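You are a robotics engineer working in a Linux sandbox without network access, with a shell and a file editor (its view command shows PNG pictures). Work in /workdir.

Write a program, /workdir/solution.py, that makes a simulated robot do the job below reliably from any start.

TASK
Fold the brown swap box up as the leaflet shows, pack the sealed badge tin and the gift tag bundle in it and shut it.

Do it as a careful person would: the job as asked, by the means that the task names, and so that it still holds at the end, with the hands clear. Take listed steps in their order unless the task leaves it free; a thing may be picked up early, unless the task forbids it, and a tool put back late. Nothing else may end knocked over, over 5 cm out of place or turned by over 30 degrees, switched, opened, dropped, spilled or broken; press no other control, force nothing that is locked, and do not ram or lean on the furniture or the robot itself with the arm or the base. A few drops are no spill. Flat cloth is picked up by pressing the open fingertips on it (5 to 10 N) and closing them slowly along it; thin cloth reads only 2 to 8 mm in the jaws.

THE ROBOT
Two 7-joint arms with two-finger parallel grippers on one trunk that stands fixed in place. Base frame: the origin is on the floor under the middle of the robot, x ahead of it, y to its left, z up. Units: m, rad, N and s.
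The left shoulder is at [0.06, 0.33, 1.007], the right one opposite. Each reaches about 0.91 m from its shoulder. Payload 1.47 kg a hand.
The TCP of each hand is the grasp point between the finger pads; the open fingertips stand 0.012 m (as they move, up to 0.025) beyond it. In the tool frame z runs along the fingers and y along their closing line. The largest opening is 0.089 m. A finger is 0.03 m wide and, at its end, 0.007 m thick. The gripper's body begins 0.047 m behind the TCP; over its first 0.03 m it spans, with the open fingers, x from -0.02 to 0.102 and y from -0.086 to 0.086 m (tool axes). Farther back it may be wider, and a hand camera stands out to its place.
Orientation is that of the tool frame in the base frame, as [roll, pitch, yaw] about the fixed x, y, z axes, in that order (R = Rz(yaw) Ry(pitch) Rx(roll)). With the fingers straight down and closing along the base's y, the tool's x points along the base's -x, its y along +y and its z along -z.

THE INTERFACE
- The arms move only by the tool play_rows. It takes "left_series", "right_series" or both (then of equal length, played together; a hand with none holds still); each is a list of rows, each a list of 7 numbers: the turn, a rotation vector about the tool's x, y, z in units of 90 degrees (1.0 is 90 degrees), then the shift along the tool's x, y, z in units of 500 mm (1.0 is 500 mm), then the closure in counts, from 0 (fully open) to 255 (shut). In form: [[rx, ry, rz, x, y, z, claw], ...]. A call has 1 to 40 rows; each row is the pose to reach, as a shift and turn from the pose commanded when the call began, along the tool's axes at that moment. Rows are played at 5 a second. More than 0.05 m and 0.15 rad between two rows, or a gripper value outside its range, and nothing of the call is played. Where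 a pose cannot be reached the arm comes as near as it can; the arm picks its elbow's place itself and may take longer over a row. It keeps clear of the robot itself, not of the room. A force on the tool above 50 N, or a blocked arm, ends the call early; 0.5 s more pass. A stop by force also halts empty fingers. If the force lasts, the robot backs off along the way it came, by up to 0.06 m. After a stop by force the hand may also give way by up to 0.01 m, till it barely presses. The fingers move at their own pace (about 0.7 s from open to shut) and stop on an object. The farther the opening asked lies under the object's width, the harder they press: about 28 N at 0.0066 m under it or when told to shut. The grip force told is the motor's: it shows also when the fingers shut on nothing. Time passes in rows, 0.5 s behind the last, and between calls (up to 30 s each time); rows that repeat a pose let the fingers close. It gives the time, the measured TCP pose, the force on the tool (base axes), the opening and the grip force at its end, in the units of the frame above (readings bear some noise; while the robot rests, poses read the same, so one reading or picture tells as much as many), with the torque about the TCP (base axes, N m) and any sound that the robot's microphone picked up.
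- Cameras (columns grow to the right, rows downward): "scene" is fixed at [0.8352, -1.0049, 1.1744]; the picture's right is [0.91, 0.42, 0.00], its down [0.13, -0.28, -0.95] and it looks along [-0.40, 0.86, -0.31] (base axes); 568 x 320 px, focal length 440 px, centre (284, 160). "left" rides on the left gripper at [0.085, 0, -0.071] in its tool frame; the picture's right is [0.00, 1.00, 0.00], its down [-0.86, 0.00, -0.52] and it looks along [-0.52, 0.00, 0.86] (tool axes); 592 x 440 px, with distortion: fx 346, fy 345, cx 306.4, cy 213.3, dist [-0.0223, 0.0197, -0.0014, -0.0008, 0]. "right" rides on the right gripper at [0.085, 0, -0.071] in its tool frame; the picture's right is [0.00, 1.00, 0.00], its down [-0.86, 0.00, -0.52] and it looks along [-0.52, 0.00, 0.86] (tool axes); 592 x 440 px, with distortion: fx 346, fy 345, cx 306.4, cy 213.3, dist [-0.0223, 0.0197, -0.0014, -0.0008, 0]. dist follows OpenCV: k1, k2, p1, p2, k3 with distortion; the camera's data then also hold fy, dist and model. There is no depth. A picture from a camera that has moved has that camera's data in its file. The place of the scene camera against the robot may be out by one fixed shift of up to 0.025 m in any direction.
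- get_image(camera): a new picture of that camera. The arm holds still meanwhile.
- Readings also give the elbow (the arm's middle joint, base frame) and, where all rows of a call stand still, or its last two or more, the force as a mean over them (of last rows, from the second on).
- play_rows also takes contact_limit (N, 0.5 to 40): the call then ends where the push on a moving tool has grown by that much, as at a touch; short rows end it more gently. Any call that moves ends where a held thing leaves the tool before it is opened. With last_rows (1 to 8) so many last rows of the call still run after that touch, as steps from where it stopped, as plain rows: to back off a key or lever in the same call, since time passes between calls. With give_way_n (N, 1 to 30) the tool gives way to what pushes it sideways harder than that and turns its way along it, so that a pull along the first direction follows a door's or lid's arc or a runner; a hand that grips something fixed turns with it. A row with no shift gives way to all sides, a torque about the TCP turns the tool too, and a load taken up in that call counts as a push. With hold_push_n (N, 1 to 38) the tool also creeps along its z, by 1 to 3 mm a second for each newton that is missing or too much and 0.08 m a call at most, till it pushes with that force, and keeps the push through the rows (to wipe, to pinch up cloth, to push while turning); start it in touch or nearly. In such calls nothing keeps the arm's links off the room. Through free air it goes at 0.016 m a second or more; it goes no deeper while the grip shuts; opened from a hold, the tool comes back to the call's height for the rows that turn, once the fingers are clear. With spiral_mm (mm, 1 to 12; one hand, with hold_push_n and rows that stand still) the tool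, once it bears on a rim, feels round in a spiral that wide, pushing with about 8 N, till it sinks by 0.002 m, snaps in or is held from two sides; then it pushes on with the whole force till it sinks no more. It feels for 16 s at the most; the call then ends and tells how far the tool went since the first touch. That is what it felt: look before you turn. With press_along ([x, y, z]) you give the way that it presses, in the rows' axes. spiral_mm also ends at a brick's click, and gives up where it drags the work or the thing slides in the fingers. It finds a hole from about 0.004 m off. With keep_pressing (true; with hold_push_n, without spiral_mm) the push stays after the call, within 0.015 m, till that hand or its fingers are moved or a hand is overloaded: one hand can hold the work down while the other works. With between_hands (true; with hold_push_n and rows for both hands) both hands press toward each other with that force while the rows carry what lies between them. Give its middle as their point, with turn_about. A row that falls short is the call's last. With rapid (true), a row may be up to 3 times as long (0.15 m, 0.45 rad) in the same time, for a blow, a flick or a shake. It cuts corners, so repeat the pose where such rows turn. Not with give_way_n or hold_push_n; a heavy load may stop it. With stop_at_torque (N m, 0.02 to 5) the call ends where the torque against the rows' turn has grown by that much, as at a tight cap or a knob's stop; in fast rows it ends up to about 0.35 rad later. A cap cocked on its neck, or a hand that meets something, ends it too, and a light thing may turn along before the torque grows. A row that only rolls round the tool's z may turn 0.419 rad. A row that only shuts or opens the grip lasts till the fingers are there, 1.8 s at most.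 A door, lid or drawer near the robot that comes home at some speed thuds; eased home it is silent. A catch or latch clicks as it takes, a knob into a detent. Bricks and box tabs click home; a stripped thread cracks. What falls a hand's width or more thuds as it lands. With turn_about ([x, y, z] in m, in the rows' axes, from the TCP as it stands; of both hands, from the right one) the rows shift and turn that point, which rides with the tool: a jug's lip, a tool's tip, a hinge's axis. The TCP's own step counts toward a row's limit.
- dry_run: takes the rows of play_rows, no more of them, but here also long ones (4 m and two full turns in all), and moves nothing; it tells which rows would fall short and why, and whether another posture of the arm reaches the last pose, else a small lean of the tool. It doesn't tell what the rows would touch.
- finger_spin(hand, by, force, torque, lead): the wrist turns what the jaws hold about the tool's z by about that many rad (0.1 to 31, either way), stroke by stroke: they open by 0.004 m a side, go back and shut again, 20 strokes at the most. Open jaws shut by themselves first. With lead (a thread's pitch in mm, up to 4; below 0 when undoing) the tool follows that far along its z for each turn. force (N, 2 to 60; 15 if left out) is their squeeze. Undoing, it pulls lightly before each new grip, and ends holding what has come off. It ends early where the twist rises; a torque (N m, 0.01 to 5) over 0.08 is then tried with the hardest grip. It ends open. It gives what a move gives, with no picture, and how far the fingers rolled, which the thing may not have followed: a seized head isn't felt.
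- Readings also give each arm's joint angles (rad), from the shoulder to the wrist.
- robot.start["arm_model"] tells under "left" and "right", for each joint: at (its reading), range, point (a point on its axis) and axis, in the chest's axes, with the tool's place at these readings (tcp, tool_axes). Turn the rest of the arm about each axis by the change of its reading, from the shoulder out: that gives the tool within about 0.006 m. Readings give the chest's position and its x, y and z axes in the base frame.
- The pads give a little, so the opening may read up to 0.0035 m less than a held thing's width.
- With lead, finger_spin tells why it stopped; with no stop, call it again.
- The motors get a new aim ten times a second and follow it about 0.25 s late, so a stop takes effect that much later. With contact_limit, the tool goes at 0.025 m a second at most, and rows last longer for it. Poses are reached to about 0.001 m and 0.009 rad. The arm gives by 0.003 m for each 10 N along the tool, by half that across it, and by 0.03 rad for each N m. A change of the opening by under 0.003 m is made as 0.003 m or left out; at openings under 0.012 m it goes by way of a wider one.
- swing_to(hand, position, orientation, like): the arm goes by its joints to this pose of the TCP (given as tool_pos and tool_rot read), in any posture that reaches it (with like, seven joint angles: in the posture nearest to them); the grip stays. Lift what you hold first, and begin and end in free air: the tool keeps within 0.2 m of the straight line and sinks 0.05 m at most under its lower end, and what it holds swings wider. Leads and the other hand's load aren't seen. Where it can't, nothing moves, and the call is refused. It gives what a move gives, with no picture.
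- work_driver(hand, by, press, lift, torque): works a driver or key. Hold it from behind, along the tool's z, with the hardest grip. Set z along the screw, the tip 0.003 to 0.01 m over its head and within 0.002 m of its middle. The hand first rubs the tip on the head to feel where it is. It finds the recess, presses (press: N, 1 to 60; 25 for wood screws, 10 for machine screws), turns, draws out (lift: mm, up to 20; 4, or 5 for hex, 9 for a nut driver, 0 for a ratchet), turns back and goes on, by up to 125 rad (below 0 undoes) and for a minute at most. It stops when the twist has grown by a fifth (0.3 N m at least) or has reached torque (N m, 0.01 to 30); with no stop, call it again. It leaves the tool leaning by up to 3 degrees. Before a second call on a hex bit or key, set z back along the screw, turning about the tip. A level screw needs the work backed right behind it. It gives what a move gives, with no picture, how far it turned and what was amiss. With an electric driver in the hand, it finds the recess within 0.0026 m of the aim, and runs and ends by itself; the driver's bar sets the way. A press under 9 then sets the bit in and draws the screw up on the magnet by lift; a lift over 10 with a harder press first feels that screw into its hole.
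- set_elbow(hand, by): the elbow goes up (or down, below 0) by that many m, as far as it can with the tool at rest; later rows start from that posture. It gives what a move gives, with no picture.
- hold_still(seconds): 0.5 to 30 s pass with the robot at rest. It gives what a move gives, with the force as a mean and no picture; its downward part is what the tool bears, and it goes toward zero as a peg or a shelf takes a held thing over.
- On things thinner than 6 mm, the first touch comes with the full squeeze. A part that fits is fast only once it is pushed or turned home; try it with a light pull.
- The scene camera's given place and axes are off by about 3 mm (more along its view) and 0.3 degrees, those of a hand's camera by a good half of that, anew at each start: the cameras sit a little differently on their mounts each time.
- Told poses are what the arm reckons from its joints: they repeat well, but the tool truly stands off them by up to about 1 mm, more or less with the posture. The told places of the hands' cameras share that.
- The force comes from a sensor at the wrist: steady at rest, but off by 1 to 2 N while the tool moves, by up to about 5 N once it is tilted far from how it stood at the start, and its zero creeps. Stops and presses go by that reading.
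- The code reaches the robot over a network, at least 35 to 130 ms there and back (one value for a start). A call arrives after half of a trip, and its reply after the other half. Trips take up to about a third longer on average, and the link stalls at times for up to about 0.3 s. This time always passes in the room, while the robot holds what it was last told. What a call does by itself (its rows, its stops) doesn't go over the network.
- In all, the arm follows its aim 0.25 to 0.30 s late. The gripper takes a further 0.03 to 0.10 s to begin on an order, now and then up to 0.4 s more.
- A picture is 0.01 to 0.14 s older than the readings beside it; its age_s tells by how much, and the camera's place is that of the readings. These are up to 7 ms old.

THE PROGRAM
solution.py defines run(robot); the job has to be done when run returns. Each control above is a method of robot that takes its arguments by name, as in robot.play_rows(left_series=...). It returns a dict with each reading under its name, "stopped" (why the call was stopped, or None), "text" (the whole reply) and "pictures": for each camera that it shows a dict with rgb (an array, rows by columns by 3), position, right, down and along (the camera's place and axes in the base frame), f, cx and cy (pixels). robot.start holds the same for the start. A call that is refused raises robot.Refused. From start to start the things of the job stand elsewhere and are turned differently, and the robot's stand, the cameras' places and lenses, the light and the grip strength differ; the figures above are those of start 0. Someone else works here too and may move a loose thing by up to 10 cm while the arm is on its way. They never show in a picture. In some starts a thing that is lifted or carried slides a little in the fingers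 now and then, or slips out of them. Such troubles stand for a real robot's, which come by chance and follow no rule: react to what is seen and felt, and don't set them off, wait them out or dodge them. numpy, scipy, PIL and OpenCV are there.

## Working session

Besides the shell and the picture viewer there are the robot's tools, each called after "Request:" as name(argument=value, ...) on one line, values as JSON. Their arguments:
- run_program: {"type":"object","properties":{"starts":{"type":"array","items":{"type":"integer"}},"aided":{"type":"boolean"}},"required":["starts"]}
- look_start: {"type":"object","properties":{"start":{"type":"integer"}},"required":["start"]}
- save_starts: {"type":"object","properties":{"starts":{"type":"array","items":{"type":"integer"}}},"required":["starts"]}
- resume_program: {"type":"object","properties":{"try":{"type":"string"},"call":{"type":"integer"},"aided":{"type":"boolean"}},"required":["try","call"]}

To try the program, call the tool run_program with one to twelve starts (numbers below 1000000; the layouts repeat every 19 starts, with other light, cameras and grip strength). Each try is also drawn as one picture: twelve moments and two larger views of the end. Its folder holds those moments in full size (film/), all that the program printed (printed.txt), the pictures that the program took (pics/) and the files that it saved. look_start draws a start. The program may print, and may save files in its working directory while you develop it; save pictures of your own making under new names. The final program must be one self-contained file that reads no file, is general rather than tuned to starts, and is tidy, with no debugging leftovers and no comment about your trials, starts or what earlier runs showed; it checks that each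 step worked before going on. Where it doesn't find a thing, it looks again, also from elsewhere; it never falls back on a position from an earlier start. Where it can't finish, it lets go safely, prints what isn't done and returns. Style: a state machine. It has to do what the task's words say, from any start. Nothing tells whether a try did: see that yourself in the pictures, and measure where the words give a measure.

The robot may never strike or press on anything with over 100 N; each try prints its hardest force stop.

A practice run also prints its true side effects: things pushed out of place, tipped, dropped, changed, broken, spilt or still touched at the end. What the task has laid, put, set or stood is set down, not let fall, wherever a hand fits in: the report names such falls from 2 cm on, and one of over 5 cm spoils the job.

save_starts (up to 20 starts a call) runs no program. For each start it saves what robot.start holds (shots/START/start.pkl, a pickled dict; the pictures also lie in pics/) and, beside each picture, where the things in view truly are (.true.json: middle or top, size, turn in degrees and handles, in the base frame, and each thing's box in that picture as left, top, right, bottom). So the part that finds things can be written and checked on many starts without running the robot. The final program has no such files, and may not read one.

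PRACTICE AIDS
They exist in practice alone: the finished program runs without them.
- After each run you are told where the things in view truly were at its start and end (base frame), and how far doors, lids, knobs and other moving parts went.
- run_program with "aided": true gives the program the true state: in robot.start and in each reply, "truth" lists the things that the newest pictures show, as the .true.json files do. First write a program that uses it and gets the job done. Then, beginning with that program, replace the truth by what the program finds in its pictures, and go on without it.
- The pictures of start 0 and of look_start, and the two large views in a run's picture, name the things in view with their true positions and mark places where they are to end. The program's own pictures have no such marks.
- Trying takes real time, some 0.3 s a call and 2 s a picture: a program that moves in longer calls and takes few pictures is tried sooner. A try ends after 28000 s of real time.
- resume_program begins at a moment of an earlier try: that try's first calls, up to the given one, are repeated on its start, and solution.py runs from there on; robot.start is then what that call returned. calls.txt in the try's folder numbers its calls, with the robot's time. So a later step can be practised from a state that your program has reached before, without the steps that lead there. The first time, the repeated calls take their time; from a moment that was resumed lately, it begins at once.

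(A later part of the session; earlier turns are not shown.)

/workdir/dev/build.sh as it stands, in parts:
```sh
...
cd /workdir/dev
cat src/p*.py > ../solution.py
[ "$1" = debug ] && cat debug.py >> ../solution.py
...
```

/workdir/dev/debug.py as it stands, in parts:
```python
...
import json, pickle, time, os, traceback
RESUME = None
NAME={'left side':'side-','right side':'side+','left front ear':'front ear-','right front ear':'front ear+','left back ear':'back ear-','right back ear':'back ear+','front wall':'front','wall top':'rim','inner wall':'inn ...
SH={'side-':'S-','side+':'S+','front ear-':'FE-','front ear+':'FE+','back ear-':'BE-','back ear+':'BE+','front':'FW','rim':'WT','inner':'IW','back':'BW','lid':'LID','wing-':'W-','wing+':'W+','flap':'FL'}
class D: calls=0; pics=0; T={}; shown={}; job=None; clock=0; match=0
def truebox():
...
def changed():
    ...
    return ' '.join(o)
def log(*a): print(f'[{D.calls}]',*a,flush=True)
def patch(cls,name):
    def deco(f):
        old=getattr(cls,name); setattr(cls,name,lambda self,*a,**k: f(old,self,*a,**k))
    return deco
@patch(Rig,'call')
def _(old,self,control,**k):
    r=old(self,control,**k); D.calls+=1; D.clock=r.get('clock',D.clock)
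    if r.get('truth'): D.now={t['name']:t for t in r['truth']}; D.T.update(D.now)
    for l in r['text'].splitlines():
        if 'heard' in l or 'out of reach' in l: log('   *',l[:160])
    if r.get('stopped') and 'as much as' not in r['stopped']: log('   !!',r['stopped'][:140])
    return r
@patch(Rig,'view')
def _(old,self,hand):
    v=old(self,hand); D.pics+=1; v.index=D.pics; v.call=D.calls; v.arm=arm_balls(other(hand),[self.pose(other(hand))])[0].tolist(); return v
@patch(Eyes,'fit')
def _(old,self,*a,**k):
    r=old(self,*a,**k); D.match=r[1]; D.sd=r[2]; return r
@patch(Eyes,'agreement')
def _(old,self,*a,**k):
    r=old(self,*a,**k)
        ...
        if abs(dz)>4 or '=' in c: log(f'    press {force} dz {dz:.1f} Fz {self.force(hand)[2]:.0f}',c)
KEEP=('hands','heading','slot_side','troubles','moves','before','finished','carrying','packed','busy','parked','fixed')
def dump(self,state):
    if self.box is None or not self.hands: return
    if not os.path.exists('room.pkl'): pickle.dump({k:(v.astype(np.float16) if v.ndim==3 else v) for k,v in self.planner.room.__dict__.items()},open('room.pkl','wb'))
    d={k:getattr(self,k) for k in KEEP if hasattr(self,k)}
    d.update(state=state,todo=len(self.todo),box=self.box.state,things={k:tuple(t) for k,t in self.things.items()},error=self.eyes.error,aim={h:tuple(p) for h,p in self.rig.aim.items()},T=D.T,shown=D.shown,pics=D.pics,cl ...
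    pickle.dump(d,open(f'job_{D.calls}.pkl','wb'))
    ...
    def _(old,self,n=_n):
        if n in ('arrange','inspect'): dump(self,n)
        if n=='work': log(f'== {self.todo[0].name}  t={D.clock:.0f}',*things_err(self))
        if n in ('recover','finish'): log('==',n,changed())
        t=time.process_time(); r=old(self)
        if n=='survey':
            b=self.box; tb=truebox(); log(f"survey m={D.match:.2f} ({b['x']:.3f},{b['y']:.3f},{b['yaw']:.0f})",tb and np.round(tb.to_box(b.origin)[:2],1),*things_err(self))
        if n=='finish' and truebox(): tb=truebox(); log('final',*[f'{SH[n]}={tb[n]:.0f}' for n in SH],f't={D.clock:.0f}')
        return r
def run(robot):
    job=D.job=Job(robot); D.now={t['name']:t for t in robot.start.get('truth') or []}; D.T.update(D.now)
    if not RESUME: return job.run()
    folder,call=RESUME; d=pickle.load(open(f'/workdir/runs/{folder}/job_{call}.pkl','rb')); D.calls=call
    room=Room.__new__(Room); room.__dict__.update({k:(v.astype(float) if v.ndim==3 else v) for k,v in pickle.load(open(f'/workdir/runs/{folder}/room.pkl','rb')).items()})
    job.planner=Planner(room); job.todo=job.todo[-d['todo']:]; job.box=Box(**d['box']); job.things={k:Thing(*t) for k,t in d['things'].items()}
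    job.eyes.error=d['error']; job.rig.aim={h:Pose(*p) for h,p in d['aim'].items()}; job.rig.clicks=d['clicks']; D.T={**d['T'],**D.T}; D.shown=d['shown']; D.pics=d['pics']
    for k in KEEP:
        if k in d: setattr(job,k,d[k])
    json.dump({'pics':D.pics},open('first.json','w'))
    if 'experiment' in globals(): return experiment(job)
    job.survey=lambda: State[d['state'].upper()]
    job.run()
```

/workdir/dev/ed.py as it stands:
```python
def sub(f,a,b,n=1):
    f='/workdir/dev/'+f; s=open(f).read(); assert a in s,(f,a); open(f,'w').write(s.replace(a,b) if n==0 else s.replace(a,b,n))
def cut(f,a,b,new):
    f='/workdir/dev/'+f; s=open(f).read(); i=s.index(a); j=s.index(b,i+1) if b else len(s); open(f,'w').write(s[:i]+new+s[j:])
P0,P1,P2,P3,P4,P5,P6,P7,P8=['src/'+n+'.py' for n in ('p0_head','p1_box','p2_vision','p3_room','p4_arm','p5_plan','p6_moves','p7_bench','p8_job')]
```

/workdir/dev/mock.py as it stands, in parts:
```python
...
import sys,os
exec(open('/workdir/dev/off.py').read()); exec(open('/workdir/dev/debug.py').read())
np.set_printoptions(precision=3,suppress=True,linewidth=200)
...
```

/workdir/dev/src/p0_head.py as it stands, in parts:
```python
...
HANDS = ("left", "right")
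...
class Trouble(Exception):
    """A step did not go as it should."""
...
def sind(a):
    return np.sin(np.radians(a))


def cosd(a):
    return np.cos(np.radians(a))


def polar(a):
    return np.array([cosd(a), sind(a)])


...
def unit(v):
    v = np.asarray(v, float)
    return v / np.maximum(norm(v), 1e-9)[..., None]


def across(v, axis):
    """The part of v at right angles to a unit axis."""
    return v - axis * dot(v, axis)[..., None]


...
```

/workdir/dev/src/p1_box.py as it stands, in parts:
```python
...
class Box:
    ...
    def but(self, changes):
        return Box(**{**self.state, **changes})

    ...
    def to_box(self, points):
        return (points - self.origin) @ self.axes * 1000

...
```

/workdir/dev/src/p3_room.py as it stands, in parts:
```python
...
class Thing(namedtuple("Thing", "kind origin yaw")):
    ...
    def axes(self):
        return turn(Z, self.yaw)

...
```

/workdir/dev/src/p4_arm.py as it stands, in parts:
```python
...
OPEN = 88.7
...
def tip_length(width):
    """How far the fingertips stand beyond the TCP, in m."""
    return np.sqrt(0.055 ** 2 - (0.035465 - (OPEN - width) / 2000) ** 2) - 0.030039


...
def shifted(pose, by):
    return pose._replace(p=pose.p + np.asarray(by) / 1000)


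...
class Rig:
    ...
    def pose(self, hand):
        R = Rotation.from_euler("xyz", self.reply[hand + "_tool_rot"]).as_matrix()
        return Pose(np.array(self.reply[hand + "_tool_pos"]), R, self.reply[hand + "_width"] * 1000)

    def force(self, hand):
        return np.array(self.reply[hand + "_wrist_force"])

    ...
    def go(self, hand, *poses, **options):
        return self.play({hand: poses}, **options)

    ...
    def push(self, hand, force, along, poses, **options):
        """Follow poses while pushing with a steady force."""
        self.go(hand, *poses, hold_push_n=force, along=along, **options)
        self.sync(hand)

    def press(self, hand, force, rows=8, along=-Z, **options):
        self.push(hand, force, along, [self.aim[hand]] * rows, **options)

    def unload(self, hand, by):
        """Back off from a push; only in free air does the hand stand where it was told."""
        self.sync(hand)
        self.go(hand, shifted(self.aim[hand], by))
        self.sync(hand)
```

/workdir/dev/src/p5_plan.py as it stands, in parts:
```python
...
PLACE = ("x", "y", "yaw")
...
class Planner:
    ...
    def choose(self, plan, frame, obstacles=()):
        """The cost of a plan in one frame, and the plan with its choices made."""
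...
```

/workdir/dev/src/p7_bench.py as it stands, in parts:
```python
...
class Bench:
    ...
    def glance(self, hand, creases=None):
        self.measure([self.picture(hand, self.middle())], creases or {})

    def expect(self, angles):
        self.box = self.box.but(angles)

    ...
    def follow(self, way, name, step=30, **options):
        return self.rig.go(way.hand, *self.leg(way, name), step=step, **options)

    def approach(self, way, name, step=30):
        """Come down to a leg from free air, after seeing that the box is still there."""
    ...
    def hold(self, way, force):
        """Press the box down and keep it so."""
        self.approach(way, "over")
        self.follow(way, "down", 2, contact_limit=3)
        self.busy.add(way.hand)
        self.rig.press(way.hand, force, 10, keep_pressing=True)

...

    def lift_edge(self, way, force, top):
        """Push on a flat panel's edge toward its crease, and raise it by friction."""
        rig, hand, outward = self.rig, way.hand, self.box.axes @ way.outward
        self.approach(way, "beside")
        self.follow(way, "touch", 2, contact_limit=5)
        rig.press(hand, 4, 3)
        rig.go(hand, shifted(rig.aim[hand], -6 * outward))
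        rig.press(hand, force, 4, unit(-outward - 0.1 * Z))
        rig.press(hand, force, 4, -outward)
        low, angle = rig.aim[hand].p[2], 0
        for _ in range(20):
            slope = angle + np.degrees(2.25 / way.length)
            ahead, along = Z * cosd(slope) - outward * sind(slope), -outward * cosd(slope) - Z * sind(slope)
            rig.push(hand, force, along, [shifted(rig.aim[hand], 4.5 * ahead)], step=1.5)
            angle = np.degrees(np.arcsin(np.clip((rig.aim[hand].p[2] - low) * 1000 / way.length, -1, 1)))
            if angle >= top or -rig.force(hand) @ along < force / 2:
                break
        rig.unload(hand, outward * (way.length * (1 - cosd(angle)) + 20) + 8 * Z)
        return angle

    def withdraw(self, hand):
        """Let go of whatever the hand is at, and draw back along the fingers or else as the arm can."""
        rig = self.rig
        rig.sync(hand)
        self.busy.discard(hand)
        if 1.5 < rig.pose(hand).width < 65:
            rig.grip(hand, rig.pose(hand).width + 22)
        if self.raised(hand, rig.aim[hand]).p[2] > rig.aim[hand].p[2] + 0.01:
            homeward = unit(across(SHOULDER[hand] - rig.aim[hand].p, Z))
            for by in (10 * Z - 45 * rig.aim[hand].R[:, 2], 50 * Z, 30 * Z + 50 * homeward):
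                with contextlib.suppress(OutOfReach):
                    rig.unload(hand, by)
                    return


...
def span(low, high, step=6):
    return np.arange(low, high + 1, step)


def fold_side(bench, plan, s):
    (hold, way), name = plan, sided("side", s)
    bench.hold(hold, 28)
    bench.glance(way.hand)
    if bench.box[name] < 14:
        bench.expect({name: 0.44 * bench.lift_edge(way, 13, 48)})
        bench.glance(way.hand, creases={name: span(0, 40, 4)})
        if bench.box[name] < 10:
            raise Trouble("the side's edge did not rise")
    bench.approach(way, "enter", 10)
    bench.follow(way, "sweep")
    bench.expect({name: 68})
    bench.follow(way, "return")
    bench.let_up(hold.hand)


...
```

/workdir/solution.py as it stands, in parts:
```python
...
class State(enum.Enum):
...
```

```bash
cd /workdir/dev
python3 - <<'E'
exec(open('/workdir/dev/ed.py').read())
sub('debug.py',"def log(*a): print(f'[{D.calls}]',*a,flush=True)","""def log(*a):
    with open('log.txt','a') as f: print(f'[{D.calls}]',*a,file=f)
    if os.environ.get('MOCK'): _print(f'[{D.calls}]',*a,flush=True)
_print=print
def print(*a,**k):
    if 'file' in k: return _print(*a,**k)
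    with open('log.txt','a') as f: _print(*a,file=f)
    _print(*[str(x)[:110] for x in a],flush=True)
def trace(control,k,r):
    tb=truebox() or D.job.box
    if tb is None or control=='get_image': return
    hands=[h for h in HANDS if h+'_series' in k or k.get('hand')==h]; o=[]
    for h in HANDS:
        if h in hands or h in D.job.busy:
            R=Rotation.from_euler('xyz',r[h+'_tool_rot']).as_matrix(); w=r[h+'_width']*1000; p=np.array(r[h+'_tool_pos'])+R[:,2]*tip_length(min(w,OPEN))
            o.append(f"{h[0].upper() if h in hands else h[0]}{np.round(tb.to_box(p)).astype(int).tolist()} w{w:.0f} F{np.round(np.array(r[h+'_wrist_force'])@tb.axes).astype(int).tolist()}".replace(', ',','))
    opt=' '.join(f'{a[:7]}={b}' for a,b in k.items() if a in('hold_push_n','contact_limit','keep_pressing'))
    now={n:round(tb[n]) for n in SH}; ch=' '.join(f'{SH[n]}={v}' for n,v in now.items() if abs(v-D.traced.get(n,0))>1); D.traced.update({n:v for n,v in now.items() if abs(v-D.traced.get(n,0))>1})
    pos=(round(tb['x']*1000),round(tb['y']*1000),round(tb['yaw']))
    if np.abs(np.array(pos)-D.traced.get('pos',0)).max()>1: D.traced['pos']=pos; ch+=f' @{pos}'
    with open('trace.txt','a') as f: _print(D.calls,control[:4],opt,*o,ch,(r.get('stopped') or '')[:40],file=f)""")
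sub('debug.py',"shown={};","shown={}; traced={};")
sub('debug.py',"    for l in r['text'].splitlines():","    trace(control,k,r)\n    for l in r['text'].splitlines():")
sub('debug.py',"'busy','parked','fixed')","'busy','parked','fixed','shunned')")
E
grep -n "environ\|chdir" mock.py | head; cd /workdir; python3 - <<'E'
from PIL import Image
a=Image.open('runs/061_start16/film/08_373s.png'); print(a.size)
a.save('pics/s.png')
E
```

```text
26:    k=int(run_.split('start')[1]); print('#########',k); os.makedirs('/tmp/mock',exist_ok=True); os.chdir('/tmp/mock')
(640, 400)
```

View /workdir/pics/s.png

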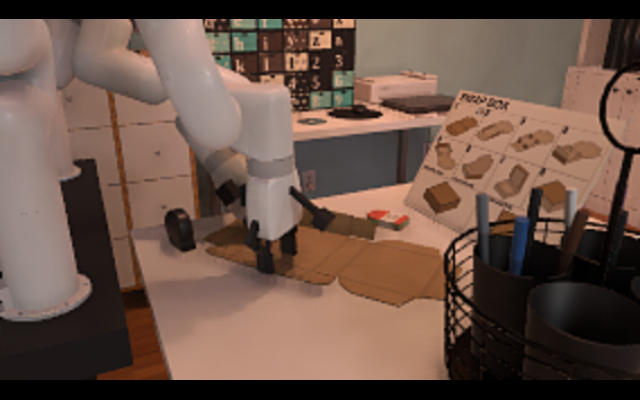

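```bash
cd /workdir/dev; python3 - <<'E'
exec(open('/workdir/dev/ed.py').read())
sub('debug.py',"RESUME = None","RESUME = None; STEPS = None; ONCE = False\n#CONFIG")
sub('debug.py',"        t=time.process_time(); r=old(self)","""        if n=='arrange' and (ONCE and self.troubles or STEPS and len(self.todo)<=D.first-STEPS) or n=='recover' and ONCE: log('stop',changed()); return State.END
        t=time.process_time(); r=old(self)""")
sub('debug.py',"    if not RESUME: return job.run()","    D.first=len(job.todo)\n    if not RESUME: return job.run()")
sub('debug.py',"    json.dump({'pics'","    D.first=len(job.todo); job.troubles=0\n    json.dump({'pics'")
sub('debug.py',"def run(robot):","#EXPERIMENT\ndef run(robot):")
sub('mock.py',"os.chdir('/tmp/mock')","os.chdir('/tmp/mock'); os.environ['MOCK']='1'")
E
cat > b.sh <<'E'
#!/bin/bash
# b.sh ["python config line"] [experiment file]
cd /workdir/dev
cat src/p*.py > ../solution.py
python3 - "$1" "$2" <<'P'
import sys
s=open('debug.py').read().replace('#CONFIG',sys.argv[1])
if sys.argv[2]: s=s.replace('#EXPERIMENT',open(sys.argv[2]).read())
open('../solution.py','a').write(s)
P
python3 -m py_compile ../solution.py && wc -l ../solution.py
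E
chmod +x b.sh; ./b.sh "RESUME=('061_start16',139); ONCE=True; STEPS=1"
```

```text
2139 ../solution.py
```

Request:
resume_program(try="061_start16", call=139, aided=true)

```text
start 16: the program ran to its end; ended at 320 s after 26 calls; force stops 0; side effects: swap box is still touched; picture: runs/062_start16/film.png
truly, at the start (base frame, m): brown swap box middle [0.438, -0.284, 0.737], turned -169.0 degrees; sealed badge tin middle [0.686, -0.62, 0.743], turned 162.0 degrees; brown swap box inside top [0.438, -0.285, 0.738], turned -169.0 degrees; gift tag bundle middle [0.619, -0.182, 0.743], turned -92.0 degrees; brown swap box inner wall middle [0.41, -0.138, 0.737], turned to 0.0 degrees (shut 90.0, open 0.0); brown swap box wall top middle [0.415, -0.163, 0.737], turned to -0.0 degrees (shut 90.0, open 0.0); brown swap box left front ear middle [0.515, -0.167, 0.737], turned to -0.0 degrees (shut 90.0, open 0.0); brown swap box front wall middle [0.419, -0.187, 0.737], turned to -0.2 degrees (shut 90.0, open 0.0); brown swap box right lid wing middle [0.388, -0.491, 0.737], turned to 0.0 degrees (shut 90.0, open 0.0); brown swap box right back ear middle [0.36, -0.398, 0.737], turned to 0.0 degrees (shut 90.0, open 0.0); brown swap box lid middle [0.474, -0.471, 0.737], turned to 0.0 degrees (shut 90.0, open 0.0); brown swap box lid flap middle [0.49, -0.558, 0.737], turned to 0.1 degrees (shut 90.0, open 0.0); brown swap box right front ear middle [0.323, -0.203, 0.737], turned to -0.0 degrees (shut 90.0, open 0.0); felt pen middle [0.544, -0.716, 0.86], turned -91.0 degrees; tape measure case middle [0.28, -0.221, 0.771], turned -75.0 degrees; brown swap box back wall middle [0.456, -0.38, 0.737], turned to 0.0 degrees (shut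 90.0, open 0.0)
truly, at the end (base frame, m): brown swap box middle [0.485, -0.322, 0.736], turned -145.0 degrees; sealed badge tin middle [0.686, -0.62, 0.743], turned 162.0 degrees; brown swap box inside top [0.486, -0.324, 0.738], turned -145.0 degrees; gift tag bundle middle [0.685, -0.301, 0.743], turned 30.0 degrees; brown swap box front wall middle [0.428, -0.242, 0.737], turned to 0.1 degrees (shut 90.0, open 0.0); brown swap box wall top middle [0.413, -0.222, 0.737], turned to -0.0 degrees (shut 90.0, open 0.0); brown swap box left front ear middle [0.495, -0.192, 0.757], turned to -0.3 degrees (shut 90.0, open 0.0); brown swap box inner wall middle [0.399, -0.202, 0.737], turned to 0.0 degrees (shut 90.0, open 0.0); brown swap box left side middle [0.553, -0.274, 0.757], turned to 70.9 degrees (shut 90.0, open 0.0); brown swap box right front ear middle [0.347, -0.297, 0.737], turned to 0.0 degrees (shut 90.0, open 0.0); brown swap box right side middle [0.404, -0.379, 0.737], turned to 1.0 degrees (shut 90.0, open 0.0); brown swap box back wall middle [0.541, -0.403, 0.736], turned to 0.0 degrees (shut 90.0, open 0.0); brown swap box left back ear middle [0.609, -0.354, 0.757], turned to -0.4 degrees (shut 90.0, open 0.0); brown swap box right back ear middle [0.461, -0.459, 0.737], turned to 0.0 degrees (shut 90.0, open 0.0); tape measure case middle [0.28, -0.221, 0.771], turned -75.0 degrees; brown swap box lid middle [0.595, -0.479, 0.737], turned to -0.0 degrees (shut 90.0, open 0.0)
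truly, parts that move: brown swap box inner wall turns from 90 (shut) to 0 (open) degrees: 0 at the start, 0 to 0 on the way, 0 at the end; brown swap box wall top turns from 90 (shut) to 0 (open) degrees: -0 at the start, -0 to -0 on the way, -0 at the end; brown swap box left front ear turns from 90 (shut) to 0 (open) degrees: -0 at the start, -7.7 to -0 on the way, -0.3 at the end; brown swap box front wall turns from 90 (shut) to 0 (open) degrees: -0.2 at the start, -0.2 to 0.1 on the way, 0.1 at the end; brown swap box right lid wing turns from 90 (shut) to 0 (open) degrees: 0 at the start, 0 to 0 on the way, 0 at the end; brown swap box right back ear turns from 90 (shut) to 0 (open) degrees: 0 at the start, 0 to 0 on the way, 0 at the end; brown swap box lid turns from 90 (shut) to 0 (open) degrees: 0 at the start, 0 to 0 on the way, -0 at the end; brown swap box lid flap turns from 90 (shut) to 0 (open) degrees: 0.1 at the start, 0.1 to 0.1 on the way, 0.1 at the end
Trying to fold the right side up: the side's edge did not rise
```

```bash
cd /workdir; cat runs/062_start16/trace.txt; grep -n "edge_lift" -A32 dev/sk.py | head -70
```

```text
140 swin  L[0,-72,131] w89 F[-1,-1,-2] S-=71 @(481, -321, -145) 
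141 play  L[0,-64,122] w0 F[-1,-1,-2]  
143 play  L[1,-36,12] w0 F[-1,-1,-2]  
144 play contact=3 L[1,-36,6] w0 F[-1,-1,-2]  stopped in row 6 (left hand): the force 
145 play hold_pu=28 keep_pr=True L[1,-35,6] w0 F[-2,-13,28]  @(482, -323, -145) 
146 swin  l[1,-35,6] w0 F[-2,-12,28] R[158,-1,246] w89 F[-1,-1,0]  
148 swin  l[1,-35,6] w0 F[-2,-11,28] R[117,-4,128] w89 F[0,-1,0]  
149 play  l[1,-35,6] w0 F[-2,-11,28] R[117,-4,119] w60 F[0,-1,0]  
150 play  l[1,-35,6] w0 F[-2,-11,28] R[98,15,10] w60 F[0,-1,0]  
151 play contact=5 l[1,-35,6] w0 F[-2,-11,27] R[97,16,3] w60 F[0,-1,0]  stopped in row 6 (right hand): the force
152 play hold_pu=4 l[1,-35,6] w0 F[-2,-11,27] R[98,16,3] w60 F[0,-1,4]  
153 play  l[1,-35,6] w0 F[-2,-10,27] R[94,15,3] w61 F[3,-1,6]  
154 play hold_pu=13 l[1,-35,6] w0 F[-2,-10,27] R[88,16,3] w62 F[9,-1,9]  
155 play hold_pu=13 l[1,-35,6] w0 F[-2,-10,27] R[87,15,3] w63 F[13,-1,10]  
156 play hold_pu=13 l[1,-35,6] w0 F[-2,-9,27] R[88,15,3] w62 F[11,3,0]  @(484, -323, -145) 
157 play hold_pu=13 l[1,-35,6] w0 F[-3,-10,27] R[87,15,8] w62 F[12,5,0] S+=6 
158 play hold_pu=13 l[1,-35,6] w0 F[-3,-9,27] R[87,15,12] w62 F[12,4,0] S+=12 
159 play hold_pu=13 l[1,-35,6] w0 F[-3,-9,27] R[85,15,16] w62 F[13,4,-1] S+=17 
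160 play hold_pu=13 l[2,-35,6] w0 F[-3,-9,27] R[74,14,21] w60 F[0,-1,0] S+=1 
161 play  l[2,-35,6] w0 F[-3,-9,27] R[99,14,30] w60 F[0,-1,0]  
162 play  l[1,-35,6] w0 F[-3,-8,26] R[115,-2,118] w60 F[-1,-1,0]  
163 swin  l[1,-35,6] w0 F[-3,-8,26] R[153,1,240] w60 F[-1,-1,0]  
164 play  l[2,-35,6] w0 F[-3,-8,27] R[159,1,245] w89 F[0,-1,0]  
3:def edge_lift(g,h,hinge,n,L,cam,H=13,top=48,w=0.06,ds=4.5,verbose=False):
4-    hinge=np.array(hinge,float)
5-    P=lambda s,z,phi=4.5: g.pose(hinge+n*s+Z*z,lean(n,phi),-n,w=w,finger=-1,cam=cam)
6-    sz=lambda: ((g.tip(h,n)-hinge)@n,g.tip(h,n)[2])
7-    g.approach(h,P(L+8,6)); g.go(h,*P(L+8,-5),step=0.002,contact_limit=5)
8-    g.push(h,[g.cmd[h]]*3,4,-Z); z0=sz()[1]
9-    g.go(h,*P(L+2,z0))
10-    g.push(h,[g.cmd[h]]*4,H,g.B@unit(-n-0.1*Z))
11-    g.push(h,[g.cmd[h]]*4,H,g.B@unit(-n)); g.st('push',h,n)
12-    s0,z0=sz(); th=0
13-    while th<top:
14-        p,R=g.cmd[h]; t=th+np.degrees(ds/L)/2; tang=-n*sind(t)+Z*cosd(t); ax=-n*cosd(t)-Z*sind(t)
15-        g.push(h,[(p+g.B@tang*ds/1000*(j+1)/3,R) for j in range(3)],H,g.B@ax)
16-        s,z=sz(); th=np.degrees(np.arcsin(np.clip((z-z0)/L,-1,1)))
17-        if verbose: g.st(f'lift {th:.0f} hinge {s-L*cosd(th):.1f}',h,n)
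18-        if -g.force(h)@(g.B@ax)<H/2: print('slipped'); break
19-    g.st(f'top {th:.0f} hinge {s-L*cosd(th):.1f}',h,n)
20-    g.go(h,g.cmd[h][0]+g.B@(n*(L*(1-cosd(th))+20)+Z*8)/1000); g.sync(h); g.st('off',h,n)
21-def sweep(g,h,hinge,n,L,cam,phi0=25,th0=12,top=133,w=0.06,below=7,verbose=False):
22-    hinge=np.array(hinge,float)
23-    P=lambda s,z,phi: g.pose(hinge+n*s+Z*z,lean(n,phi),-n,w=w,finger=-1,cam=cam)
24-    def at(th):
25-        phi=np.interp(th,[45,90],[phi0,3]); b=np.interp(th,[th0,30,60],[below-2,below,below+2])
26-        a=min(b,b)  # contact this far up the pad
27-        if th+phi<90:
28-            s=L*cosd(th)+1.5*sind(th)-a*sind(phi); z=1.5+L*sind(th)-1.5*cosd(th)-a*cosd(phi)
29-        else:
30-            r=L-a; s=r*cosd(th)+1.5*sind(th); z=1.5+r*sind(th)-1.5*cosd(th)
31-        return P(s,max(z,3+6*sind(phi)),phi)
32-    p,R,c=at(th0)
33-    g.go(h,p+g.B@n*0.008+Z*0.02,R,c); g.play({h:[(p+g.B@n*0.008,R,c),(p,R,c)]},step=0.01)
34-    ths=list(np.linspace(th0,top,25)[1:])
35-    if verbose:
--
59:    edge_lift(g,h,n*121,n,45,cam,H=14,top=55,ds=4.5)
60-    g.locate(None)
61-    def P(s,z,phi,w=0.03,f=-1): return g.pose(hinge+n*s+Z*z,lean(n,phi),-n,w=w,finger=f,cam=cam)
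62-    def Q(al,roll): return np.array([0,1.5])+43.1*E2(al)+6.9*E2(al+np.interp(roll,[0,60],[0,10]))
63-    def on(al,roll,r,w):
64-        t=al+roll; q=Q(al,roll)+r*E2(t)+1.5*E2(t-90)
65-        return P(q[0],q[1],90-t,w)
66-    g.go(h,*P(100,26,30)); g.play({h:[P(100,6,30),P(80,6,30),P(72,12,28),on(5,58,19,0.03)]},step=0.008)
67-    g.play({h:[on(5,58,19,w) for w in (0.02,0.01,0.003)]}); g.grip(h,255); g.st('grip',h,n)
68-    def ong(al,roll): p,R,c=on(al,roll,19,0.003); return p,R,255
69-    g.play({h:[ong(3,t) for t in np.linspace(65,130,10)]}); g.st('pre',h,n)
70-    g.play({h:[ong(t,133-t*1.3) for t in np.linspace(10,75,10)]}); g.st('fw',h,n)
71-    g.play({h:[ong(t,55) for t in (60,50,40)]})
72-    p,R=g.cmd[h]; g.grip(h,counts(0.05)); g.go(h,p-R[:,2]*0.05,R,0); g.st('away',h,n)
73-def lift_off(g,h,d=0.08):
74-    g.sync(h); p,R=g.cmd[h]; g.go(h,p+Z*0.04); g.sync(h); g.go(h,g.cmd[h][0]+Z*(d-0.04))
75-def press_ears(g,h,n=15):
76-    P=lambda z,w: g.pose((0,80,z),-Z,X,w=w,cam=Y)
77-    g.approach(h,P(58,0.085),up=0.05); g.st('over ears',h)
78-    for z,w in ((48,0.085),(44,0.08),(40,0.072),(36,0.066)):
79-        g.go(h,*P(z,w),step=0.004); g.st(f'ears {z}',h)
80-    press(g,h,n); g.st('pressed',h)
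81-def straddle(g,h,cam=X):
82-    n=-Y; hinge=n*76.5
83-    def P(s,z,phi,w=0.03,f=1): return g.pose(hinge+n*s+Z*z,lean(n,phi),-n,w=w,finger=f,cam=cam)
84-    def Q(al,roll): return np.array([0,1.5])+43.1*E2(al)+6.9*E2(al+np.interp(roll,[0,60,140,180],[0,5,25,80]))
85-    def on(al,roll,r,w=None):
86-        t=al+roll; q=Q(al,roll)+r*E2(t)+1.5*E2(t-90); s=q[0]+6*np.clip((190-t)/20,0,1)
87-        return P(s,q[1],0,min(0.08,max((4-s)/1000,0.008)) if w is None else w)
88-    g.go(h,*P(68,105,0,0.08)); g.go(h,*P(68,60,0,0.08)); g.st('start',h,-n)
89-    for al,ro,w in [(42,55,.08),(55,60,.08),(68,70,.08),(80,88,.07),(86,105,.05),(88,120,None),(90,135,None),(90,150,None),(90,165,None)]:
90-        g.go(h,*on(al,ro,30 if ro<110 else 27,w),step=0.005); g.st(f'at {al} {ro}',h,-n)
91-    g.go(h,*P(-8,20,0,0.0095),step=0.005); g.st('pinch',h,-n); print(g.last[h+'_width'])
```

```bash
cd /workdir/dev; python3 - <<'E'
exec(open('/workdir/dev/ed.py').read())
cut(P7,"    def lift_edge(","    def withdraw(",'''    def lift_edge(self, way, force, top):
        """Push on a flat panel's edge toward its crease and raise it by friction, giving way along the edge."""
        rig, hand, outward = self.rig, way.hand, self.box.axes @ way.outward
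        edge = np.cross(Z, outward)
        self.approach(way, "beside")
        zero = rig.force(hand)
        self.follow(way, "touch", 2, contact_limit=5)
        rig.press(hand, 4, 3)
        rig.go(hand, shifted(rig.aim[hand], -6 * outward))
        rig.press(hand, force, 4, unit(-outward - 0.1 * Z))
        rig.press(hand, force, 4, -outward)
        low, angle = rig.aim[hand].p[2], 0
        for _ in range(20):
            slope = angle + np.degrees(2.25 / way.length)
            ahead, along = Z * cosd(slope) - outward * sind(slope), -outward * cosd(slope) - Z * sind(slope)
            aside = edge * 0.6 * ((rig.force(hand) - zero) @ edge)
            rig.push(hand, force, along, [shifted(rig.aim[hand], 4.5 * ahead + aside)], step=2)
            angle = np.degrees(np.arcsin(np.clip((rig.aim[hand].p[2] - low) * 1000 / way.length, -1, 1)))
            if angle >= top or (zero - rig.force(hand)) @ along < force / 2:
                break
        rig.unload(hand, outward * (way.length * (1 - cosd(angle)) + 20) + 8 * Z)
        if angle < top - 10:
            raise Trouble("the finger slid off the card's edge")
        return angle

''')
E
./b.sh "RESUME=('061_start16',139); ONCE=True; STEPS=1"
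```

```text
2144 ../solution.py
```

Request:
resume_program(try="061_start16", call=139, aided=true)

```text
start 16: the program ran to its end; ended at 312 s after 21 calls; force stops 0; side effects: swap box is still touched; picture: runs/063_start16/film.png
truly, at the start (base frame, m): brown swap box middle [0.438, -0.284, 0.737], turned -169.0 degrees; sealed badge tin middle [0.686, -0.62, 0.743], turned 162.0 degrees; brown swap box inside top [0.438, -0.285, 0.738], turned -169.0 degrees; gift tag bundle middle [0.619, -0.182, 0.743], turned -92.0 degrees; brown swap box inner wall middle [0.41, -0.138, 0.737], turned to 0.0 degrees (shut 90.0, open 0.0); brown swap box wall top middle [0.415, -0.163, 0.737], turned to -0.0 degrees (shut 90.0, open 0.0); brown swap box left front ear middle [0.515, -0.167, 0.737], turned to -0.0 degrees (shut 90.0, open 0.0); brown swap box front wall middle [0.419, -0.187, 0.737], turned to -0.2 degrees (shut 90.0, open 0.0); brown swap box right lid wing middle [0.388, -0.491, 0.737], turned to 0.0 degrees (shut 90.0, open 0.0); brown swap box right back ear middle [0.36, -0.398, 0.737], turned to 0.0 degrees (shut 90.0, open 0.0); brown swap box lid middle [0.474, -0.471, 0.737], turned to 0.0 degrees (shut 90.0, open 0.0); brown swap box lid flap middle [0.49, -0.558, 0.737], turned to 0.1 degrees (shut 90.0, open 0.0); brown swap box right front ear middle [0.323, -0.203, 0.737], turned to -0.0 degrees (shut 90.0, open 0.0); felt pen middle [0.544, -0.716, 0.86], turned -91.0 degrees; tape measure case middle [0.28, -0.221, 0.771], turned -75.0 degrees; brown swap box back wall middle [0.456, -0.38, 0.737], turned to 0.0 degrees (shut 90.0, open 0.0)
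truly, at the end (base frame, m): brown swap box middle [0.487, -0.322, 0.736], turned -144.0 degrees; sealed badge tin middle [0.686, -0.62, 0.743], turned 162.0 degrees; brown swap box inside top [0.488, -0.323, 0.738], turned -144.0 degrees; gift tag bundle middle [0.685, -0.301, 0.743], turned 30.0 degrees; brown swap box right side middle [0.408, -0.38, 0.737], turned to 0.0 degrees (shut 90.0, open 0.0); brown swap box front wall middle [0.429, -0.242, 0.737], turned to 0.1 degrees (shut 90.0, open 0.0); brown swap box wall top middle [0.414, -0.222, 0.737], turned to -0.0 degrees (shut 90.0, open 0.0); brown swap box right back ear middle [0.466, -0.458, 0.737], turned to 0.0 degrees (shut 90.0, open 0.0); brown swap box left front ear middle [0.495, -0.191, 0.757], turned to -0.3 degrees (shut 90.0, open 0.0); brown swap box inner wall middle [0.399, -0.202, 0.737], turned to 0.0 degrees (shut 90.0, open 0.0); brown swap box left side middle [0.554, -0.272, 0.757], turned to 70.9 degrees (shut 90.0, open 0.0); brown swap box right front ear middle [0.348, -0.299, 0.737], turned to 0.0 degrees (shut 90.0, open 0.0); brown swap box back wall middle [0.545, -0.401, 0.737], turned to 0.0 degrees (shut 90.0, open 0.0); brown swap box left back ear middle [0.612, -0.351, 0.757], turned to -0.4 degrees (shut 90.0, open 0.0); brown swap box right lid wing middle [0.53, -0.53, 0.737], turned to 0.0 degrees (shut 90.0, open 0.0); tape measure case middle [0.28, -0.221, 0.771], turned -75.0 degrees
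truly, parts that move: brown swap box inner wall turns from 90 (shut) to 0 (open) degrees: 0 at the start, 0 to 0 on the way, 0 at the end; brown swap box wall top turns from 90 (shut) to 0 (open) degrees: -0 at the start, -0 to -0 on the way, -0 at the end; brown swap box left front ear turns from 90 (shut) to 0 (open) degrees: -0 at the start, -0.3 to -0 on the way, -0.3 at the end; brown swap box front wall turns from 90 (shut) to 0 (open) degrees: -0.2 at the start, -0.2 to 0.1 on the way, 0.1 at the end; brown swap box right lid wing turns from 90 (shut) to 0 (open) degrees: 0 at the start, 0 to 0 on the way, 0 at the end; brown swap box right back ear turns from 90 (shut) to 0 (open) degrees: 0 at the start, 0 to 0 on the way, 0 at the end; brown swap box lid turns from 90 (shut) to 0 (open) degrees: 0 at the start, 0 to 0 on the way, -0 at the end; brown swap box lid flap turns from 90 (shut) to 0 (open) degrees: 0.1 at the start, 0.1 to 0.1 on the way, 0.1 at the end
Trying to fold the right side up: the finger slid off the card's edge
```

```bash
cd /workdir; cat runs/063_start16/trace.txt | sed -n '9,34p' | sed 's/ l\[[^F]*F/ lF/'
```

```text
150 play  lF[-2,-13,28] R[98,16,10] w60 F[0,-1,0]  
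151 play contact=5 lF[-2,-13,29] R[97,16,3] w60 F[0,-1,0]  stopped in row 6 (right hand): the force
152 play hold_pu=4 lF[-2,-12,28] R[97,16,3] w60 F[0,-1,4]  
153 play  lF[-2,-11,28] R[94,16,3] w61 F[3,0,6]  @(482, -323, -145) 
154 play hold_pu=13 lF[-2,-11,28] R[88,16,3] w62 F[10,0,8]  
155 play hold_pu=13 lF[-2,-11,28] R[87,16,3] w63 F[13,1,9]  
156 play hold_pu=13 lF[-2,-11,28] R[88,16,3] w62 F[11,3,0]  
157 play hold_pu=13 lF[-3,-9,27] R[88,16,6] w62 F[10,1,-1] S+=5 @(484, -322, -144) 
158 play hold_pu=13 lF[-4,-8,27] R[87,16,11] w62 F[11,0,-1] S+=10 @(486, -322, -144) 
159 play hold_pu=13 lF[-4,-8,27] R[79,18,18] w60 F[0,-1,0] S+=0 
160 play  lF[-4,-8,27] R[102,17,26] w60 F[0,-1,0]  
```

```bash
cd /workdir/dev; cat > x1.py <<'E'
def experiment(job):
    rig=job.rig; hold,way=job.choose(job.todo[0].plan(job.hands,job.box),job.box)
    hand=way.hand; s=1
    def st(tag):
        tb=truebox(); P=rig.pose(hand); out=tb.axes@way.outward
        y=P.R[:,1]*np.sign(P.R[:,1]@out); tip=P.p+P.R[:,2]*tip_length(P.width)+y*P.width/2000
        q=tb.to_box(tip); a=tb['side+']; d=np.array([q[0]-76.5,q[2]-1.5]); F=(rig.force(hand)-zero)@tb.axes
        log(f"{tag} a={a:.1f} along={d@polar(a):.1f} up={d@polar(a+90):.2f} N={F[[0,2]]@polar(a):.1f} T={F[[0,2]]@polar(a+90):.1f} Y={F[1]:.1f} hF={np.round(rig.force(hold.hand)@tb.axes).tolist()} x={tb['x']*1000:.1f}")
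    job.hold(hold,28); job.glance(hand); first=True
    for H,force,keep,ds,rows,k in ((28,13,True,4.5,3,0.6),(36,17,False,4.5,3,0.6),(36,17,True,4.5,3,0.6),(36,17,True,14,8,0.0)):
        log('--',H,force,keep,ds,rows,k)
        if not first:
            rig.unload(hold.hand,25*Z); job.box=job.box.but({n:truebox()[n] for n in PLACE})
            job.follow(hold,'over'); job.follow(hold,'down',2,contact_limit=3); rig.press(hold.hand,H,10,keep_pressing=True)
        job.box=job.box.but({n:truebox()[n] for n in PLACE}); outward=job.box.axes@way.outward; edge=np.cross(Z,outward)
        if first: job.approach(way,'beside')
        else: job.follow(way,'beside')
        first=False; zero=rig.force(hand); o={'keep_pressing':True} if keep else {}
        job.follow(way,'touch',2,contact_limit=5); rig.press(hand,4,3); rig.go(hand,shifted(rig.aim[hand],-6*outward))
        rig.press(hand,force,4,unit(-outward-0.1*Z),**o); rig.press(hand,force,6,-outward,**o); st('push')
        low,angle=rig.aim[hand].p[2],0
        for _ in range(8):
            slope=angle+np.degrees(ds/2/way.length)
            ahead,along=Z*cosd(slope)-outward*sind(slope),-outward*cosd(slope)-Z*sind(slope)
            aside=edge*k*((rig.force(hand)-zero)@edge)
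            rig.push(hand,force,along,[shifted(rig.aim[hand],(ds*ahead+aside)*(j+1)/rows) for j in range(rows)],**o); st('lift')
            angle=np.degrees(np.arcsin(np.clip((rig.aim[hand].p[2]-low)*1000/way.length,-1,1)))
            if angle>=12 or (zero-rig.force(hand))@along<force/2: break
        rig.unload(hand,outward*30+8*Z); st('off')
E
./b.sh "RESUME=('061_start16',139)" x1.py
```

```text
2173 ../solution.py
```

Request:
resume_program(try="061_start16", call=139, aided=true)

```text
start 16: the program ran to its end; ended at 371 s after 63 calls; force stops 0; side effects: swap box is still touched; picture: runs/064_start16/film.png
truly, at the start (base frame, m): brown swap box middle [0.438, -0.284, 0.737], turned -169.0 degrees; sealed badge tin middle [0.686, -0.62, 0.743], turned 162.0 degrees; brown swap box inside top [0.438, -0.285, 0.738], turned -169.0 degrees; gift tag bundle middle [0.619, -0.182, 0.743], turned -92.0 degrees; brown swap box inner wall middle [0.41, -0.138, 0.737], turned to 0.0 degrees (shut 90.0, open 0.0); brown swap box wall top middle [0.415, -0.163, 0.737], turned to -0.0 degrees (shut 90.0, open 0.0); brown swap box left front ear middle [0.515, -0.167, 0.737], turned to -0.0 degrees (shut 90.0, open 0.0); brown swap box front wall middle [0.419, -0.187, 0.737], turned to -0.2 degrees (shut 90.0, open 0.0); brown swap box right lid wing middle [0.388, -0.491, 0.737], turned to 0.0 degrees (shut 90.0, open 0.0); brown swap box right back ear middle [0.36, -0.398, 0.737], turned to 0.0 degrees (shut 90.0, open 0.0); brown swap box lid middle [0.474, -0.471, 0.737], turned to 0.0 degrees (shut 90.0, open 0.0); brown swap box lid flap middle [0.49, -0.558, 0.737], turned to 0.1 degrees (shut 90.0, open 0.0); brown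 swap box right front ear middle [0.323, -0.203, 0.737], turned to -0.0 degrees (shut 90.0, open 0.0); felt pen middle [0.544, -0.716, 0.86], turned -91.0 degrees; tape measure case middle [0.28, -0.221, 0.771], turned -75.0 degrees; brown swap box back wall middle [0.456, -0.38, 0.737], turned to 0.0 degrees (shut 90.0, open 0.0)
truly, at the end (base frame, m): brown swap box middle [0.495, -0.32, 0.736], turned -140.0 degrees; sealed badge tin middle [0.686, -0.62, 0.743], turned 162.0 degrees; brown swap box inside top [0.496, -0.321, 0.738], turned -140.0 degrees; gift tag bundle middle [0.685, -0.301, 0.743], turned 30.0 degrees; brown swap box right side middle [0.419, -0.383, 0.737], turned to 1.3 degrees (shut 90.0, open 0.0); brown swap box front wall middle [0.432, -0.245, 0.737], turned to 0.1 degrees (shut 90.0, open 0.0); brown swap box wall top middle [0.416, -0.225, 0.737], turned to -0.0 degrees (shut 90.0, open 0.0); brown swap box right back ear middle [0.482, -0.458, 0.737], turned to 0.0 degrees (shut 90.0, open 0.0); brown swap box left front ear middle [0.495, -0.189, 0.757], turned to -0.3 degrees (shut 90.0, open 0.0); brown swap box inner wall middle [0.4, -0.207, 0.737], turned to 0.0 degrees (shut 90.0, open 0.0); brown swap box left side middle [0.559, -0.267, 0.757], turned to 70.8 degrees (shut 90.0, open 0.0); brown swap box right front ear middle [0.355, -0.306, 0.737], turned to 0.0 degrees (shut 90.0, open 0.0); brown swap box back wall middle [0.557, -0.396, 0.736], turned to 0.0 degrees (shut 90.0, open 0.0); brown swap box left back ear middle [0.621, -0.342, 0.757], turned to -0.4 degrees (shut 90.0, open 0.0); brown swap box right lid wing middle [0.551, -0.526, 0.737], turned to 0.0 degrees (shut 90.0, open 0.0); tape measure case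 middle [0.28, -0.221, 0.771], turned -75.0 degrees
truly, parts that move: brown swap box inner wall turns from 90 (shut) to 0 (open) degrees: 0 at the start, 0 to 0 on the way, 0 at the end; brown swap box wall top turns from 90 (shut) to 0 (open) degrees: -0 at the start, -0 to -0 on the way, -0 at the end; brown swap box left front ear turns from 90 (shut) to 0 (open) degrees: -0 at the start, -0.3 to -0 on the way, -0.3 at the end; brown swap box front wall turns from 90 (shut) to 0 (open) degrees: -0.2 at the start, -0.2 to 0.1 on the way, 0.1 at the end; brown swap box right lid wing turns from 90 (shut) to 0 (open) degrees: 0 at the start, 0 to 0 on the way, 0 at the end; brown swap box right back ear turns from 90 (shut) to 0 (open) degrees: 0 at the start, 0 to 0 on the way, 0 at the end; brown swap box lid turns from 90 (shut) to 0 (open) degrees: 0 at the start, 0 to 0 on the way, -0 at the end; brown swap box lid flap turns from 90 (shut) to 0 (open) degrees: 0.1 at the start, 0.1 to 0.1 on the way, 0.1 at the end
```

```bash
cd /workdir; cat runs/064_start16/log.txt
```

```text
[147]   see r25 m=1.00 err(-0.2,0.6,-0.2)
[147] -- 28 13 True 4.5 3 0.6
[155] push a=-0.0 along=42.3 up=-0.70 N=13.7 T=9.5 Y=2.0 hF=[-2.0, -10.0, 27.0] x=482.2
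[156] lift a=0.3 along=42.2 up=-0.78 N=11.5 T=0.9 Y=2.3 hF=[-2.0, -10.0, 27.0] x=482.4
[157] lift a=4.4 along=42.0 up=-0.68 N=11.8 T=-1.4 Y=2.7 hF=[-3.0, -9.0, 27.0] x=483.8
[158] lift a=10.3 along=42.2 up=-0.41 N=11.2 T=-3.2 Y=2.0 hF=[-3.0, -8.0, 27.0] x=485.0
[159] lift a=0.0 along=32.2 up=13.63 N=0.2 T=0.1 Y=0.5 hF=[-4.0, -7.0, 26.0] x=486.4
[160] off a=0.0 along=60.7 up=21.23 N=0.0 T=0.1 Y=0.4 hF=[-4.0, -9.0, 28.0] x=486.4
[160] -- 36 17 False 4.5 3 0.6
[170] push a=-0.0 along=42.5 up=-0.72 N=18.9 T=11.6 Y=0.2 hF=[-2.0, -13.0, 35.0] x=485.6
[171] lift a=0.1 along=41.9 up=-0.71 N=15.3 T=0.9 Y=4.3 hF=[-3.0, -12.0, 35.0] x=486.6
[172] lift a=5.0 along=41.7 up=-0.63 N=14.5 T=-1.7 Y=2.1 hF=[-4.0, -10.0, 35.0] x=488.2
[173] lift a=10.7 along=42.0 up=-0.76 N=15.2 T=-3.4 Y=2.0 hF=[-5.0, -10.0, 35.0] x=489.6
[174] lift a=15.2 along=42.2 up=0.20 N=14.6 T=-4.8 Y=1.4 hF=[-5.0, -8.0, 34.0] x=491.2
[175] off a=0.1 along=59.9 up=20.97 N=-0.1 T=0.1 Y=-0.2 hF=[-5.0, -8.0, 34.0] x=491.2
[175] -- 36 17 True 4.5 3 0.6
[185] push a=0.0 along=42.0 up=-0.84 N=16.7 T=10.7 Y=-0.0 hF=[-3.0, -14.0, 35.0] x=489.4
[186] lift a=0.2 along=42.4 up=-0.80 N=14.3 T=-0.2 Y=4.7 hF=[-3.0, -13.0, 36.0] x=491.0
[187] lift a=4.9 along=42.0 up=-0.67 N=14.3 T=-1.7 Y=2.6 hF=[-4.0, -12.0, 36.0] x=492.2
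[188] lift a=10.6 along=42.0 up=-0.42 N=14.7 T=-3.4 Y=2.0 hF=[-5.0, -11.0, 34.0] x=493.8
[189] lift a=15.3 along=41.7 up=-0.22 N=15.4 T=-4.7 Y=1.8 hF=[-5.0, -9.0, 34.0] x=495.0
[190] off a=0.7 along=60.0 up=19.93 N=-0.2 T=-0.4 Y=-0.1 hF=[-6.0, -9.0, 34.0] x=495.0
[190] -- 36 17 True 14 8 0.0
[200] push a=0.5 along=42.3 up=-1.15 N=17.2 T=10.2 Y=0.5 hF=[-3.0, -13.0, 35.0] x=493.2
[201] lift a=12.6 along=42.3 up=-1.07 N=16.4 T=-4.1 Y=5.9 hF=[-4.0, -13.0, 36.0] x=494.8
[202] off a=1.3 along=60.5 up=15.68 N=-0.1 T=-0.1 Y=0.3 hF=[-4.0, -12.0, 35.0] x=494.8
```

```bash
cd /workdir/dev
python3 - <<'E'
exec(open('/workdir/dev/ed.py').read())
cut(P7,"    def lift_edge(","    def withdraw(",'''    def lift_edge(self, way, top, force=18):
        """Push on a flat panel's edge toward its crease, and raise it by friction."""
        rig, hand, outward = self.rig, way.hand, self.box.axes @ way.outward

        def radial(a):
            return outward * cosd(a) + Z * sind(a)

        self.approach(way, "beside")
        zero = rig.force(hand)
        self.follow(way, "touch", 2, contact_limit=5)
        rig.press(hand, 4, 3)
        rig.go(hand, shifted(rig.aim[hand], -6 * outward))
        rig.press(hand, force, 4, unit(-outward - 0.1 * Z))
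        rig.press(hand, force, 6, -outward)
        low, angle, stuck = rig.aim[hand].p[2], 0, True
        for goal in (22, 38, top):
            load = rig.force(hand) - zero
            slack = 0.4 * across(load, outward) if angle == 0 else 0.6 * across(across(load, outward), Z)
            along = -radial((angle + goal) / 2)
            rig.push(hand, force, along, [shifted(rig.aim[hand], way.length * (radial(a) - radial(angle)) + slack)
                                          for a in np.linspace(angle, goal, 5)], step=2)
            angle = np.degrees(np.arcsin(np.clip((rig.aim[hand].p[2] - low) * 1000 / way.length, -1, 1)))
            stuck = (zero - rig.force(hand)) @ along > force / 2
            if not stuck:
                break
        rig.unload(hand, outward * (way.length * (1 - cosd(angle)) + 22) + 8 * Z)
        if not stuck and goal < top:
            raise Trouble("the finger slid off the card's edge")
        return angle

''')
sub(P7,"""    bench.hold(hold, 28)
    bench.glance(way.hand)
    if bench.box[name] < 14:
        bench.expect({name: 0.44 * bench.lift_edge(way, 13, 48)})
        bench.glance(way.hand, creases={name: span(0, 40, 4)})
        if bench.box[name] < 10:
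            raise Trouble("the side's edge did not rise")
""","""    bench.hold(hold, 36)
    bench.glance(way.hand)
    if bench.box[name] < 14:
        bench.expect({name: 0.44 * bench.lift_edge(way, 52)})
        bench.glance(way.hand)
""")
sub(P7,"""    bench.hold(hold, 28)
    bench.glance(way.hand)
    if bench.box["inner"] + bench.box["rim"] + bench.box["front"] < 25:
        bench.expect({"inner": 0.55 * bench.lift_edge(way, 14, 55), "rim": 4, "front": 2})
        bench.glance(way.hand, creases={"inner": span(0, 60)})
        if bench.box["inner"] + bench.box["rim"] + bench.box["front"] < 18:
            raise Trouble("the inner wall's edge did not rise")
""","""    bench.hold(hold, 36)
    bench.glance(way.hand)
    if bench.box["inner"] + bench.box["rim"] + bench.box["front"] < 18:
        bench.expect({"inner": 0.4 * bench.lift_edge(way, 58), "rim": 2})
        bench.glance(way.hand)
""")
E
./b.sh "RESUME=('061_start10',268); ONCE=True; STEPS=1"
```

```text
2145 ../solution.py
```

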